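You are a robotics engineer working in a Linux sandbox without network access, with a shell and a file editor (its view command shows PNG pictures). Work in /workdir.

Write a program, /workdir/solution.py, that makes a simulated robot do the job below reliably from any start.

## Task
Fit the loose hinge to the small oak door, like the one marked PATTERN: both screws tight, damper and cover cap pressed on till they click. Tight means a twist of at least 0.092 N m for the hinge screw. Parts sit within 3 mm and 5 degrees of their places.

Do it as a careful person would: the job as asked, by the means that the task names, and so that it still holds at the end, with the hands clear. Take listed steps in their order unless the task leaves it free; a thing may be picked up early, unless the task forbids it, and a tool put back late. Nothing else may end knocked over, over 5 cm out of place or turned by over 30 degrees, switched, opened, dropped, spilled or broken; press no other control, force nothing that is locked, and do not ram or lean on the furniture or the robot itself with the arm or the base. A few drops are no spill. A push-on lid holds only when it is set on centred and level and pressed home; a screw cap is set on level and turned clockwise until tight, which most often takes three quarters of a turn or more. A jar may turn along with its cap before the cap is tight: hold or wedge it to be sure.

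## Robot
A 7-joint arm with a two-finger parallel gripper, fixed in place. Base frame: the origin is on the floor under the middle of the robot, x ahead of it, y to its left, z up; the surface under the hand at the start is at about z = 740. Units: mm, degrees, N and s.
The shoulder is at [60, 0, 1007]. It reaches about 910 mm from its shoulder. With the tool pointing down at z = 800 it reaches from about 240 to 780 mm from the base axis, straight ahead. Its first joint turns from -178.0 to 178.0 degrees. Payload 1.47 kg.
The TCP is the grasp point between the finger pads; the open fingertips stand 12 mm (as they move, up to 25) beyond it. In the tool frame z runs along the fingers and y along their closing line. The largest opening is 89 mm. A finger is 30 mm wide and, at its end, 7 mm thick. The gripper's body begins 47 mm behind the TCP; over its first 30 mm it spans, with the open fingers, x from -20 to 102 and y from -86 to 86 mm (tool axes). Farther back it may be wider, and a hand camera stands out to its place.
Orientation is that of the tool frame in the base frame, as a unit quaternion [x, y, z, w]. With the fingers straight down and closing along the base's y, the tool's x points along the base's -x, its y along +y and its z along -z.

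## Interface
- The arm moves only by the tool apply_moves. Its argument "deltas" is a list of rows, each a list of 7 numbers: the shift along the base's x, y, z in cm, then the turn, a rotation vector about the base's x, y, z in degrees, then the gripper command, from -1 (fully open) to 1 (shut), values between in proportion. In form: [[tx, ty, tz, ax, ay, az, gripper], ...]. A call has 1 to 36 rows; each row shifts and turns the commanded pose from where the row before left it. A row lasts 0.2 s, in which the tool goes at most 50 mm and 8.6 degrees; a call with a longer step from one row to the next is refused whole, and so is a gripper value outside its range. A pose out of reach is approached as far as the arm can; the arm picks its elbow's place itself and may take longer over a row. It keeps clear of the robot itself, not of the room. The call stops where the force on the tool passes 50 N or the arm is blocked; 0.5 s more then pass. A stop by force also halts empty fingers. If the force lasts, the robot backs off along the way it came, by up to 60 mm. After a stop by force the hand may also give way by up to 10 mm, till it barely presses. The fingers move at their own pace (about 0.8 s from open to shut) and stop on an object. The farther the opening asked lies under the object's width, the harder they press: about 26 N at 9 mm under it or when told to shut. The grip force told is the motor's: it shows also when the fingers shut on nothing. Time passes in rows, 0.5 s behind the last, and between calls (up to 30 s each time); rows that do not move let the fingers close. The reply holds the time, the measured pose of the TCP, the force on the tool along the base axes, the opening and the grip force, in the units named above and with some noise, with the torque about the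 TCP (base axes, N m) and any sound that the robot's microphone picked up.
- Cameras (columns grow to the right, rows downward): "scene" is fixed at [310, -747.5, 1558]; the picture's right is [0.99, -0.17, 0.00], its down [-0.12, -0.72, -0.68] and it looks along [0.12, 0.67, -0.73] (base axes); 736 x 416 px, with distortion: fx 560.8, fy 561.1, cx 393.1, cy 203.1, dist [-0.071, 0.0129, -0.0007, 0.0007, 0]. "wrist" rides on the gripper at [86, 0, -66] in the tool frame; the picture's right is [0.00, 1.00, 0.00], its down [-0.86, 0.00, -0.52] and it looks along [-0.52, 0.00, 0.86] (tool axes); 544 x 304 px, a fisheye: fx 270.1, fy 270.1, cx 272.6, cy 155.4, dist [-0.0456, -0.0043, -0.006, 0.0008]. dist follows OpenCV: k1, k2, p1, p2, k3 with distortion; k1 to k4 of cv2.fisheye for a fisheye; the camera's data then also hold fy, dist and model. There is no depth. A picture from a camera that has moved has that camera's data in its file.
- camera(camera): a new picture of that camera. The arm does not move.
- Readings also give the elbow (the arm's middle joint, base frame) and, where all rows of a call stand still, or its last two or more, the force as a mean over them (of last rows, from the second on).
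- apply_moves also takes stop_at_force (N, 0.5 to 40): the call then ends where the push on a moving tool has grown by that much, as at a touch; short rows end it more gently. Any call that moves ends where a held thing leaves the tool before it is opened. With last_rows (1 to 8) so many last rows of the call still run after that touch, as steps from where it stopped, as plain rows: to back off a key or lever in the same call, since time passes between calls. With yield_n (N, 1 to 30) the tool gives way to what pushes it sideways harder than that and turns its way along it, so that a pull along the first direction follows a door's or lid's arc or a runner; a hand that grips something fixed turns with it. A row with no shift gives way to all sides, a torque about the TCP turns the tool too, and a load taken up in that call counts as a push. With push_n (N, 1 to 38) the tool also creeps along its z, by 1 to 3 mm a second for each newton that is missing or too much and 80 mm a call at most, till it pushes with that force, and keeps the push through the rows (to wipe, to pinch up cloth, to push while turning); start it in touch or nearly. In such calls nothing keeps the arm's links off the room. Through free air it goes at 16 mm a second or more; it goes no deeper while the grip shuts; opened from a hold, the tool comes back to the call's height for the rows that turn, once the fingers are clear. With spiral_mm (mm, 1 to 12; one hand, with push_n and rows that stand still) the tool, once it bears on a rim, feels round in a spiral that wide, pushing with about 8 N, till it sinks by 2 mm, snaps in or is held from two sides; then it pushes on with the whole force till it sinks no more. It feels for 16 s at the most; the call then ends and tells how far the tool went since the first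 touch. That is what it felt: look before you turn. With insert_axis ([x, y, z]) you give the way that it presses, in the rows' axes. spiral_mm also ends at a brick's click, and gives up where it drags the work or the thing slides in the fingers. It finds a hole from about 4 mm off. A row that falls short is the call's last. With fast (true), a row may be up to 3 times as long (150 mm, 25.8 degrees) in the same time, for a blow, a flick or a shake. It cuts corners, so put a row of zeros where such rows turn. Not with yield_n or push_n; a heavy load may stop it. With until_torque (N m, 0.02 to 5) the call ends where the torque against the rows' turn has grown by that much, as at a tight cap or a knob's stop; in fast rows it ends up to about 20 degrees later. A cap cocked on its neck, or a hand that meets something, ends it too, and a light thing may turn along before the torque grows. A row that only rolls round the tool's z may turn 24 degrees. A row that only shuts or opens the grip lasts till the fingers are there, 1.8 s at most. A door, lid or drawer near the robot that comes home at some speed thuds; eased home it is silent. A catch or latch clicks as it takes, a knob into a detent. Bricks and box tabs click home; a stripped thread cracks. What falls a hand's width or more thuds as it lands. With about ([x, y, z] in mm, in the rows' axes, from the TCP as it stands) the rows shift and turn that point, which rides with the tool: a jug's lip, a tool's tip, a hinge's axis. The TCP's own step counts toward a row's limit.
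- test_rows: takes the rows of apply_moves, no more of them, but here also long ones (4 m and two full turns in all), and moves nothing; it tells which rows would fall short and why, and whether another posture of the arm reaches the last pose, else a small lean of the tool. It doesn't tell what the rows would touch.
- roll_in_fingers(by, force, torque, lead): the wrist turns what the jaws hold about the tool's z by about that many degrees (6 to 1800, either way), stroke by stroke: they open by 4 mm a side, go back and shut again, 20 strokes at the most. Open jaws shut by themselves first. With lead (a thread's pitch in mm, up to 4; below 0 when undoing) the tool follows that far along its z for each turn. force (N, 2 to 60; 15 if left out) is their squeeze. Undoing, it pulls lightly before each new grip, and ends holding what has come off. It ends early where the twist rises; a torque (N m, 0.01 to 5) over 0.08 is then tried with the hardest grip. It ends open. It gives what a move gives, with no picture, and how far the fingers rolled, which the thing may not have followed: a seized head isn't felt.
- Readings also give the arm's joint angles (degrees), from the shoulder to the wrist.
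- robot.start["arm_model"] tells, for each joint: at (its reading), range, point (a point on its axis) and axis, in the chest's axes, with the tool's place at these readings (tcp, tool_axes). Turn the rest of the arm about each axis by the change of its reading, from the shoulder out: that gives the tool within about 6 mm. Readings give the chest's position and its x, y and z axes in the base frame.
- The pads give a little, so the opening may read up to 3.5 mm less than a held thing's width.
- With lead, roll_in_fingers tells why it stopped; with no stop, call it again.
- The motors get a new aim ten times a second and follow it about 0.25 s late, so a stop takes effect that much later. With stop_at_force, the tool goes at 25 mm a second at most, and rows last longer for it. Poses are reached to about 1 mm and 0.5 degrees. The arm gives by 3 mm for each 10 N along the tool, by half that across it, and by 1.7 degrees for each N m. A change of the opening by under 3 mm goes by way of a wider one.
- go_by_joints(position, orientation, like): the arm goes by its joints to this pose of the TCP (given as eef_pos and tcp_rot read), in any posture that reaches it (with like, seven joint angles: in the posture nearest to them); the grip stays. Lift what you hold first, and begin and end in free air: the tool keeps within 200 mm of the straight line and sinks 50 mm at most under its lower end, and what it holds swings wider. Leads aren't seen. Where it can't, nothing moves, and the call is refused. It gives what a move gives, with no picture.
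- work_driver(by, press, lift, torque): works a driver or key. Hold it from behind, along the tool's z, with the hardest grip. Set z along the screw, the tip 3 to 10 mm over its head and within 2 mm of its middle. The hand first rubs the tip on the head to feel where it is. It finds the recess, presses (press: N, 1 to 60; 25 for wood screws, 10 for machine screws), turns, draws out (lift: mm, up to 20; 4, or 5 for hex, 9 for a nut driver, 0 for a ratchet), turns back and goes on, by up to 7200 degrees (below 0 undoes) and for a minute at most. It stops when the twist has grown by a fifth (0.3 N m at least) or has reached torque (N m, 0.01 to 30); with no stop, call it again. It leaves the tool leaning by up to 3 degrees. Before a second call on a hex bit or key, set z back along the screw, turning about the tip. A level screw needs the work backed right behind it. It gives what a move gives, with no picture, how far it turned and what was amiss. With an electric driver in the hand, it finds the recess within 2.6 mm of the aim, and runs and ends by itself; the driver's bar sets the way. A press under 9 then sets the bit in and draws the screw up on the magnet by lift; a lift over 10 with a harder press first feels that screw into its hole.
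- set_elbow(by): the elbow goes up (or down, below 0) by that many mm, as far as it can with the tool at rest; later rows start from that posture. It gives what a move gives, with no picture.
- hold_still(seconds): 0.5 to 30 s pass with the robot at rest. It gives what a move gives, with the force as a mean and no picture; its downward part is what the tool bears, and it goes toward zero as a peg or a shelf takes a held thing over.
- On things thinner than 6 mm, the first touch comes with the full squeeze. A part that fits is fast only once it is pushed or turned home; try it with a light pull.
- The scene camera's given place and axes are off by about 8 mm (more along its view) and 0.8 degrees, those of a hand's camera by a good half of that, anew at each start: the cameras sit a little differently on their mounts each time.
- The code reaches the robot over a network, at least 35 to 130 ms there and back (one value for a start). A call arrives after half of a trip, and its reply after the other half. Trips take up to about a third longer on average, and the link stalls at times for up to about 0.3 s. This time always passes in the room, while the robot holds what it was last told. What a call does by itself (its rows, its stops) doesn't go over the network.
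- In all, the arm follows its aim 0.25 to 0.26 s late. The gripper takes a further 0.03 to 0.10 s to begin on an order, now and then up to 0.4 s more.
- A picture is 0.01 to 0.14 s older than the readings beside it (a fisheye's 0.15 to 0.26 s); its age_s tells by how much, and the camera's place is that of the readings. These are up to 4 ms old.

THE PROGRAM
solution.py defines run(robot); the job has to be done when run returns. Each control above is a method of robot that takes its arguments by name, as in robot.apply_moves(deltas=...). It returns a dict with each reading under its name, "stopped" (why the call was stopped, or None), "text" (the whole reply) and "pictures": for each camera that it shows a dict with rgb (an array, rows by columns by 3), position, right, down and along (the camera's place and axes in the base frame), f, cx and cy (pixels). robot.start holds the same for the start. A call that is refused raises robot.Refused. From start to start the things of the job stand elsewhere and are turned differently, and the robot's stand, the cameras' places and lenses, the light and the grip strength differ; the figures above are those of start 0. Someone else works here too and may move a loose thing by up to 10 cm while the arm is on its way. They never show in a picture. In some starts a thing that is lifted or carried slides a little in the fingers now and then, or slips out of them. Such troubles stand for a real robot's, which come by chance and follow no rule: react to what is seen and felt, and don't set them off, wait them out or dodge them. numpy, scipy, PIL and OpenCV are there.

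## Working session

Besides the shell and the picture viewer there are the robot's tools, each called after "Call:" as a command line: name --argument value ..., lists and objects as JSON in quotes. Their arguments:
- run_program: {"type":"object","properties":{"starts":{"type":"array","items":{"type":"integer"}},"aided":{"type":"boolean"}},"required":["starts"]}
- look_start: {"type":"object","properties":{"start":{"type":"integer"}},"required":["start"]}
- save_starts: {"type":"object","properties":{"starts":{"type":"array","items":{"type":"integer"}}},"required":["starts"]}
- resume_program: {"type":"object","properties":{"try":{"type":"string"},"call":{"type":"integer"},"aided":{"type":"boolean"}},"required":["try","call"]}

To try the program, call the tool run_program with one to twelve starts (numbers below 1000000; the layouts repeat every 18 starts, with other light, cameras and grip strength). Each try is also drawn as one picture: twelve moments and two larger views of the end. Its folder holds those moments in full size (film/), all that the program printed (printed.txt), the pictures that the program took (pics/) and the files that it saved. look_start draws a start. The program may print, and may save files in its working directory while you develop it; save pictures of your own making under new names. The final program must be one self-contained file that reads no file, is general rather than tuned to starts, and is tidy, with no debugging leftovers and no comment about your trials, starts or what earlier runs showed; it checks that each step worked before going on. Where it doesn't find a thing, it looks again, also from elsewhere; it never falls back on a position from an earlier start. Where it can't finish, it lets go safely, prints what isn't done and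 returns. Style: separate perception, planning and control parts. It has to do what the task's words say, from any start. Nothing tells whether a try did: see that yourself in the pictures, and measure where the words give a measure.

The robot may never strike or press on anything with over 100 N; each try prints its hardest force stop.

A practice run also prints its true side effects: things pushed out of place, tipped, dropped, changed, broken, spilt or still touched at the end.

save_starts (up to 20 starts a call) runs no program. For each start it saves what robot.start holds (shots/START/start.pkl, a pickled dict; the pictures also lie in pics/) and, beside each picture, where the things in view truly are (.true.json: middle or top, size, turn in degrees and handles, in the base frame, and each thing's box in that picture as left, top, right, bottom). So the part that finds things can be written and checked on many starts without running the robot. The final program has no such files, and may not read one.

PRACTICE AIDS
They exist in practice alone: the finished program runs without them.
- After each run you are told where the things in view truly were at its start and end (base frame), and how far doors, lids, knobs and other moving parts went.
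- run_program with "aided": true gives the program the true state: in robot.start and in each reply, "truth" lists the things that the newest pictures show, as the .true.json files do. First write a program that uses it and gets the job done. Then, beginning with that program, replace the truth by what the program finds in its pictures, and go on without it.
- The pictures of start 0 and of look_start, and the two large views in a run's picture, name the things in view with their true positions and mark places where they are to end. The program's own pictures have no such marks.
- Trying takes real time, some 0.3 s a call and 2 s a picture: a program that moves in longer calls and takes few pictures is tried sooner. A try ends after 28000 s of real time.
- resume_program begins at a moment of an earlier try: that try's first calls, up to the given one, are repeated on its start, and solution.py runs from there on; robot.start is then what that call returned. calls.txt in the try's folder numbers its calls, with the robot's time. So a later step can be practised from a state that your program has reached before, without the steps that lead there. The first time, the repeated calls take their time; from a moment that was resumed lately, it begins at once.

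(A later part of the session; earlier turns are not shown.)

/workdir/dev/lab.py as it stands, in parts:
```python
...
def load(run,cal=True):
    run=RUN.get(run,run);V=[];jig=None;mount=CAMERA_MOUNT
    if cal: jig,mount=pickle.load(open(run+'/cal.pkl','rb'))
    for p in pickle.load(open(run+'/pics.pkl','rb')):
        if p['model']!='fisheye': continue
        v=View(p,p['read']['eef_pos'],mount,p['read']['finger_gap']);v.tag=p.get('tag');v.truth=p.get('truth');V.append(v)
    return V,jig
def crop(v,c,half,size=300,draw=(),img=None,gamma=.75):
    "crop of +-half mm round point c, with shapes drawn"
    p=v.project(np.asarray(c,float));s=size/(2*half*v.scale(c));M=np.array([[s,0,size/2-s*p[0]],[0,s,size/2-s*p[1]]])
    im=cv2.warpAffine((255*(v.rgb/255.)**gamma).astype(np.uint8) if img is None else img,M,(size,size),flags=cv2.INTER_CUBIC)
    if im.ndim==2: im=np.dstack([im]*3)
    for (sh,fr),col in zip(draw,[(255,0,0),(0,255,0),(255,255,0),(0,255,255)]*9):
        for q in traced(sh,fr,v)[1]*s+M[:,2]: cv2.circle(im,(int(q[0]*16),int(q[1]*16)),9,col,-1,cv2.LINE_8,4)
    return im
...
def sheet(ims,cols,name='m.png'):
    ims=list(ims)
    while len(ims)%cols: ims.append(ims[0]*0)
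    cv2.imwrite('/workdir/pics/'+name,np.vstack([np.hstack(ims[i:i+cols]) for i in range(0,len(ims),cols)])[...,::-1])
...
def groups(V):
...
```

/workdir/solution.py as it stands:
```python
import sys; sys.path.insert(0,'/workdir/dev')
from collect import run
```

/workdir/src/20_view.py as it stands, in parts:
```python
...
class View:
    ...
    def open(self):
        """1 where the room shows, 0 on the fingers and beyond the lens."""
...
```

```bash
cd /workdir && cat runs/007_start16/solution.py | tail -30; echo ------; tail -40 runs/007_start16/printed.txt | cut -c1-220; echo ------; for k in 008 012 013; do echo == $k; cat runs/${k}_start16/solution.py | tail -22; tail -32 runs/${k}_start16/printed.txt | cut -c1-200; done
```

```text
import sys; sys.path.insert(0,'/workdir/dev')
from base import *
def run(robot):
    a=Arm(robot);a.g=1
    a.by([0,0,70]);a.grip(22);a.line(pose([416,0,870],down(0)));a.line(pose([416,-209,850],down(-30)))
    a.fine(W(pose([416,-209,800],down(-30))));a.pic();tr(a,'hinge screw')
    a.fine(W(pose([416,-209,757+25-6],down(-30))));a.say('at');a.pic()
    a.grip(0);a.say('shut');a.pic();tr(a,'hinge screw')
    a.by([0,0,70]);a.pic();a.say('up');a.line(pose([416,0,860],down(0)))
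    a.line(W(pose([559,-1,850],down(90))));
    a.fine(W(pose([559,-1,815],down(90))));a.pic();tr(a,'hinge screw');a.say('over')
    a.by([0,0,-20],step=1,stop_at_force=3);a.say('down');a.pic();tr(a,'hinge screw')
------
    hinge screw [416.0, -209.0, 748.0] 72.0 0 [740.0, 757.0]
    hinge screw [704.0, -130.0, 743.0] -73.0 79 [736.0, 751.0]
at 118.8 [416.9, -209.6, 776.5] F [-0.6, -0.4, -0.3] M [-0.04, 0.01, -0.03] gap 22.0 0.0 []
shut 120.1 [416.9, -209.5, 776.6] F [0.0, -0.09, -0.05] M [-0.01, 0.02, -0.02] gap 8.8 27.8 []
    hinge screw [416.0, -209.0, 748.0] 71.0 0 [740.0, 757.0]
    hinge screw [704.0, -130.0, 743.0] -73.0 79 [736.0, 751.0]
up 121.2 [418.3, -211.1, 845.9] F [0.2, -0.2, -0.7] M [0.01, -0.03, 0.0] gap 8.8 27.9 []
    hinge screw [560.0, -2.0, 786.0] -168.0 0 [778.0, 795.0]
    hinge screw [704.0, -130.0, 743.0] -73.0 79 [736.0, 751.0]
over 128.7 [560.6, -0.9, 814.8] F [0.0, 0.2, 0.7] M [0.0, -0.01, 0.0] gap 8.8 27.7 []
down 131.1 [560.5, -0.0, 807.1] F [0.3, 1.4, 0.0] M [0.01, -0.01, 0.01] gap 8.8 27.9 ['stopped in row 9: force']
    hinge screw [560.0, -1.0, 779.0] -169.0 0 [770.0, 787.0]
    hinge screw [704.0, -130.0, 743.0] -73.0 79 [736.0, 751.0]
------
== 008
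import sys; sys.path.insert(0,'/workdir/dev')
from base import *
def run(robot):
    a=Arm(robot);a.g=1
    def s(t): a.say(t);a.pic();print('   ',[(t['centre'],t['yaw'],t['tilt'],t['foot_top_z']) for t in a.pics[-1]['truth'][:2]])
    a.rows([[0]*6+[1]]*5,push_n=6);s('push')
    a.by([0,0,0],[0,0,-30],push_n=6);s('turn')
    a.by([0,0,0],[0,0,-60],push_n=6);s('turn')
    a.by([0,0,0],[0,0,-90],push_n=6);s('turn')
    a.grip(16);s('open')
    a.by([0,0,25]);a.by([0,0,0],[0,0,120]);s('up');a.by([0,0,-25],stop_at_force=5);s('dn')
    a.last=robot.roll_in_fingers(by=1500,force=15,torque=0.12,lead=2);s('roll')
    a.by([0,0,30]);s('up')
push 132.7 [560.4, 0.1, 807.1] F [-1.97, 2.22, 5.53] M [0.01, 0.07, 0.03] gap 8.9 27.5 []
    [([518.0, -25.0, 776.0], -90.0, 0, [760.0, 793.0]), ([561.0, -1.0, 779.0], -171.0, 0, [770.0, 787.0])]
turn 134.2 [560.9, 0.0, 806.9] F [-2.2, 2.5, 5.7] M [0.05, 0.07, 0.0] gap 8.9 28.0 []
    [([518.0, -25.0, 776.0], -90.0, 0, [760.0, 793.0]), ([561.0, -1.0, 779.0], 157.0, 0, [770.0, 787.0])]
turn 136.6 [561.6, -0.9, 806.7] F [-1.3, -0.4, 5.9] M [0.09, 0.03, -0.03] gap 8.9 28.0 []
    [([518.0, -25.0, 776.0], -90.0, 0, [760.0, 793.0]), ([561.0, -1.0, 778.0], 98.0, 0, [770.0, 787.0])]
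turn 139.6 [560.5, -2.0, 806.2] F [-4.4, -1.0, 8.3] M [-0.01, 0.11, -0.01] gap 8.9 27.9 []
    [([518.0, -25.0, 776.0], -90.0, 0, [760.0, 793.0]), ([561.0, -1.0, 778.0], 11.0, 0, [769.0, 786.0])]
open 141.1 [560.4, -2.1, 806.0] F [-0.17, 0.09, 0.37] M [0.0, -0.02, 0.04] gap 15.7 0.0 []
    [([518.0, -25.0, 776.0], -90.0, 0, [760.0, 793.0]), ([560.0, -1.0, 778.0], 12.0, 0, [769.0, 786.0])]
up 145.7 [560.4, -1.3, 828.8] F [-0.6, 0.7, 0.5] M [0.02, 0.02, 0.01] gap 15.7 0.2 []
    [([518.0, -25.0, 776.0], -90.0, 0, [760.0, 793.0]), ([560.0, -1.0, 778.0], 12.0, 0, [769.0, 786.0])]
dn 147.4 [562.1, -2.3, 803.7] F [0.0, -0.5, 0.6] M [0.0, -0.01, -0.03] gap 15.7 0.1 []
    [([518.0, -25.0, 776.0], -90.0, 0, [760.0, 793.0]), ([560.0, -1.0, 778.0], 12.0, 0, [769.0, 786.0])]
roll 208.1 [560.9, 0.1, 798.4] F [0.13, 1.88, 0.95] M [0.02, -0.01, -0.01] gap 14.4 0.0 ['fingers rolled: 1120.0', 'strokes: 7']
    [([518.0, -27.0, 776.0], -88.0, 0, [760.0, 793.0]), ([560.0, -1.0, 772.0], -24.0, 0, [763.0, 780.0])]
up 209.5 [560.0, -1.8, 827.9] F [-0.8, 0.2, -0.2] M [-0.02, -0.02, 0.01] gap 15.8 0.1 []
    [([518.0, -27.0, 776.0], -87.0, 0, [760.0, 793.0]), ([560.0, -1.0, 772.0], -24.0, 0, [763.0, 780.0])]
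== 012
import sys; sys.path.insert(0,'/workdir/dev')
from base import *
def hd(a): return np.degrees(np.arctan2(a.T[1,0],a.T[0,0]))
def run(robot):
    a=Arm(robot);a.g=0.68
    def s(t): a.say(t+' hd %.0f'%hd(a));a.pic();print('   ',[(t['centre'],t['yaw'],t['tilt'],t['foot_top_z']) for t in a.pics[-1]['truth'] if 'driver' in t['name'] or abs(t['centre'][1]+10)<30])
    a.by([0,0,40]);a.grip(50);a.by([0,0,130])
    a.line(pose([589,-155,965],down(22.5)));a.fine(pose([589,-155,884],down(22.5)))
    a.grip(0);s('shut');tip=apply(inv(a.T),[589.6,-155.3,746]);print(tip)
    a.by([0,0,80],step=10)
    a.line(pose([560.4,-1.3,968],down(22.5)));a.fine(pose([560.4,-1.3,777+5],down(22.5))@pose(-tip));s('over')
    for tq in (0.14,0.14,0.2,0.3,0.4,0.6):
        t=time.time();a.last=robot.work_driver(by=360,press=15,lift=4,torque=tq);s('drv %s %d'%(tq,time.time()-t));print(apply(a.T,tip))
        a.by([0,0,6]);a.fine(pose([560.4,-1.3,777+5],down(hd(a)))@pose(-tip))
shut hd 22 302.3 [589.0, -155.1, 884.7] F [0.17, -0.09, 0.32] M [0.04, -0.01, 0.01] gap 26.9 28.6 []
    [([518.0, -26.0, 776.0], -89.0, 0, [760.0, 793.0]), ([560.0, -1.0, 768.0], 92.0, 0, [760.0, 777.0]), ([589.0, -155.0, 833.0], 0.0, 1, [746.0, 920.0])]
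[  0.21   0.36 138.7 ]
over hd 22 308.8 [560.8, -1.3, 919.4] F [0.5, 0.1, -0.9] M [-0.01, 0.0, -0.03] gap 26.9 27.8 []
    [([518.0, -26.0, 776.0], -89.0, 0, [760.0, 793.0]), ([560.0, -1.0, 768.0], 92.0, 0, [760.0, 777.0]), ([560.0, -1.0, 868.0], 0.0, 0, [781.0, 955.0])]
drv 0.14 25 hd 16 327.7 [560.2, -1.0, 912.6] F [0.3, 0.2, 0.1] M [0.0, -0.01, 0.0] gap 26.9 27.7 ['turned: 0.0', 'stopped: the twist has grown']
    [([518.0, -26.0, 776.0], -89.0, 0, [760.0, 793.0]), ([560.0, -1.0, 768.0], 84.0, 0, [760.0, 777.0]), ([560.0, -1.0, 861.0], -7.0, 0, [774.0, 948.0])]
[562.42  -1.03 773.92]
drv 0.14 17 hd 8 343.6 [561.8, 0.7, 912.5] F [0.9, -0.1, 0.4] M [0.01, -0.04, -0.02] gap 27.1 27.6 ['turned: 0.0', 'stopped: the twist has grown']
    [([518.0, -26.0, 776.0], -89.0, 0, [760.0, 793.0]), ([561.0, -1.0, 768.0], 77.0, 0, [760.0, 777.0]), ([561.0, 0.0, 861.0], -13.0, 1, [774.0, 948.0])]
[564.38  -1.13 773.83]
drv 0.2 32 hd 90 378.5 [558.6, 1.7, 911.8] F [0.4, 1.7, 1.0] M [0.0, 0.0, -0.03] gap 28.3 27.9 ['turned: 110.0', 'stopped: the twist has grown']
    [([518.0, -26.0, 776.0], -89.0, 0, [760.0, 793.0]), ([561.0, -1.0, 768.0], 73.0, 0, [760.0, 777.0]), ([559.0, 0.0, 861.0], 77.0, 1, [774.0, 948.0])]
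[561.33   4.64 773.16]
drv 0.3 70 hd -139 448.4 [539.7, -3.8, 912.3] F [0.7, 0.3, -1.0] M [0.01, 0.0, 0.0] gap 28.0 28.1 ['turned: 61.0']
    [([518.0, -26.0, 776.0], -89.0, 0, [760.0, 793.0]), ([561.0, -1.0, 768.0], 73.0, 0, [760.0, 777.0]), ([541.0, -1.0, 862.0], -152.0, 3, [774.0, 950.0])]
[536.61  -4.38 773.63]
drv 0.4 55 hd 130 498.1 [566.3, -2.1, 910.4] F [-1.16, 0.3, 4.62] M [0.04, 0.17, 0.02] gap 28.0 28.2 ['turned: 0.0', 'stopped: the bit has found no recess']
    [([518.0, -26.0, 776.0], -89.0, 0, [760.0, 793.0]), ([561.0, -1.0, 768.0], 73.0, 0, [760.0, 777.0]), ([568.0, -3.0, 860.0], 115.0, 1, [772.0, 947.0])]
[566.13   0.89 771.73]
drv 0.6 89 hd 47 564.4 [560.2, -4.7, 910.2] F [-0.13, 0.09, 3.17] M [-0.02, 0.02, 0.02] gap 27.5 27.7 ['turned: 0.0', 'stopped: the bit has found no recess']
    [([518.0, -26.0, 776.0], -89.0, 0, [760.0, 793.0]), ([561.0, -1.0, 768.0], 73.0, 0, [760.0, 777.0]), ([559.0, -7.0, 860.0], 31.0, 2, [772.0, 948.0])]
[564.13  -3.85 771.56]
== 013
import sys; sys.path.insert(0,'/workdir/dev')
from base import *
def hd(a): return np.degrees(np.arctan2(a.T[1,0],a.T[0,0]))
def run(robot):
    a=Arm(robot);a.g=1;tip=np.array([0,0,138.7])
    def s(t):
        r=a.last;a.pic();d=apply(a.T,tip)-a.T[:3,3]
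        print(t,'hd %.1f'%hd(a),apply(a.T,tip),r['wrist_force'],r['torque'][2],r['finger_gap'],r['stopped'],[l for l in r['text'].split('\n') if 'sound' in l or 'hear' in l],[(t['yaw'],t['tilt'],t['foot_top_z'][0]) for t in a.pics[-1]['truth'] if 'driver' in t['name'] or abs(t['centre'][1])<5])
    a.by([0,0,-12],step=1,stop_at_force=4);s('touch')
    a.rows([[0]*6+[1]]*5,push_n=8);s('push')
    for k in range(30):
        a.rows([[0,0,0,0,0,-5,1]],push_n=8 if k<2 else 25);s('t')
touch hd 22.3 [560.08  -0.76 774.6 ] [-0.1, 0.5, -1.1] 0.05 26.9 stopped in row 8: the force on the tool changed by as much as was asked; the commanded pose now lies on the row's line, as far along as
push hd 22.4 [561.18  -0.86 773.9 ] [-1.8, -0.3, 7.5] -0.02 26.9 None [] [(93.0, 0, 760.0), (0.0, 0, 774.0)]
t hd 17.7 [562.03  -0.54 773.9 ] [-1.0, -1.6, 6.4] 0.2 26.9 None [] [(91.0, 0, 760.0), (-5.0, 1, 774.0)]
t hd 13.1 [562.46  -0.85 773.8 ] [-2.5, -0.6, 7.7] 0.32 26.9 None [] [(87.0, 0, 760.0), (-9.0, 1, 774.0)]
t hd 8.1 [565.75  -0.37 773.81] [-1.3, -1.2, 15.8] 0.47 26.9 None [] [(82.0, 0, 760.0), (-13.0, 2, 773.0)]
t hd 3.3 [568.43  -0.69 773.52] [-1.2, -0.3, 17.7] 0.46 27.4 None [] [(79.0, 0, 760.0), (-17.0, 3, 773.0)]
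t hd -1.4 [570.02  -0.77 773.14] [-0.2, 0.6, 20.1] 0.58 27.7 None [] [(-20.0, 3, 773.0)]
t hd -6.8 [572.51  -1.34 772.17] [2.7, -1.6, 19.0] 0.54 28.4 None [] [(76.0, 0, 760.0), (-20.0, 4, 773.0)]
t hd -11.6 [572.35  -2.35 771.36] [1.6, -2.2, 21.1] 0.46 28.9 None [] [(76.0, 0, 760.0), (-20.0, 4, 773.0)]
t hd -17.1 [573.22  -3.58 770.48] [1.4, -2.6, 21.9] 0.43 28.9 None [] [(76.0, 0, 760.0), (-20.0, 4, 773.0)]
t hd -22.3 [571.95  -3.8  769.07] [1.5, -3.6, 22.2] 0.26 28.9 None [] [(76.0, 0, 760.0), (-20.0, 4, 773.0)]
t hd -27.5 [571.64  -5.   767.86] [1.3, -3.4, 21.4] 0.2 28.3 None [] [(76.0, 0, 760.0), (-19.0, 4, 773.0)]
t hd -32.5 [570.79  -5.69 766.76] [0.7, -3.9, 21.5] 0.12 28.0 None [] [(76.0, 0, 760.0), (-19.0, 4, 773.0)]
t hd -38.1 [570.26  -6.89 765.35] [0.3, -5.3, 22.1] 0.03 27.1 None [] [(76.0, 0, 760.0), (-19.0, 4, 773.0)]
t hd -42.3 [570.52  -7.39 764.76] [0.3, -5.8, 22.4] 0.36 26.7 None [] [(76.0, 0, 760.0), (-20.0, 5, 773.0)]
t hd -46.7 [570.6   -8.6  763.79] [-0.4, -6.6, 22.5] 0.65 27.5 None [] [(76.0, 0, 760.0), (-20.0, 5, 773.0)]
t hd -52.1 [570.26  -7.75 762.68] [-0.9, -5.8, 22.1] 0.53 28.0 None [] [(75.0, 0, 760.0), (-21.0, 5, 773.0)]
t hd -56.6 [569.67  -7.34 762.47] [-0.4, -6.6, 22.5] 0.75 28.2 None [] [(73.0, 0, 760.0), (-23.0, 5, 773.0)]
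t hd -61.3 [569.24  -6.99 762.25] [-1.2, -6.1, 23.4] 0.94 29.1 None [] [(70.0, 0, 760.0), (-26.0, 5, 773.0)]
t hd -66.2 [568.42  -6.34 762.33] [-2.6, -5.5, 24.6] 0.88 29.4 None [] [(67.0, 0, 760.0), (-29.0, 5, 773.0)]
t hd -71.2 [568.08  -4.29 762.34] [-2.5, -4.2, 22.9] 0.87 29.5 None [] [(65.0, 0, 760.0), (-31.0, 4, 773.0)]
t hd -75.7 [568.49  -4.38 762.24] [-1.9, -3.5, 24.8] 1.01 30.0 None [] [(63.0, 0, 760.0), (-32.0, 4, 773.0)]
t hd -80.9 [568.72  -3.48 762.13] [-2.1, -3.4, 25.1] 1.01 30.0 None [] [(61.0, 0, 760.0), (-35.0, 4, 773.0)]
t hd -86.0 [569.33  -2.9  762.22] [-1.9, -2.4, 25.0] 1.01 30.0 None [] [(60.0, 0, 760.0), (-36.0, 4, 773.0)]
t hd -90.8 [569.65  -1.89 762.32] [-1.7, -2.5, 23.0] 0.97 30.0 None [] [(59.0, 0, 760.0), (-37.0, 4, 773.0)]
t hd -96.3 [569.67  -1.85 762.44] [0.4, -0.7, 21.3] 0.78 29.6 None [] [(59.0, 0, 760.0), (-37.0, 3, 773.0)]
t hd -101.4 [569.14  -2.03 762.43] [0.1, -1.6, 20.8] 0.7 28.7 None [] [(59.0, 0, 760.0), (-37.0, 3, 773.0)]
t hd -105.5 [569.18  -1.21 762.42] [-0.9, -1.5, 24.4] 1.1 28.7 None [] [(59.0, 0, 760.0), (-37.0, 3, 773.0)]
t hd -110.4 [569.47  -0.94 762.42] [-2.5, -1.4, 25.3] 1.2 28.7 None [] [(56.0, 0, 760.0), (-41.0, 3, 773.0)]
t hd -115.4 [569.53  -0.84 762.53] [-0.2, -1.6, 22.5] 1.31 29.1 None [] [(53.0, 0, 760.0), (-43.0, 3, 773.0)]
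t hd -120.5 [569.79  -0.39 762.53] [-2.9, -1.4, 26.6] 1.11 29.1 None [] [(52.0, 0, 760.0), (-44.0, 2, 773.0)]
t hd -125.5 [568.81  -0.77 762.52] [-2.8, -0.9, 24.6] 1.02 29.7 None [] [(52.0, 0, 760.0), (-44.0, 2, 773.0)]
```

```bash
cd /workdir && cat > t.py <<'E'
exec(open('dev/lab.py').read())
ims=[]
for L in (3,6,10,13):
    V,jig=load(L)
    for t,vs in groups(V):
        if 'loose' in t['name']:
            for v in vs[:3]: ims.append(crop(v,t['centre'],62,330))
sheet(ims,4)
E
python t.py
```

```text
(no output)
```

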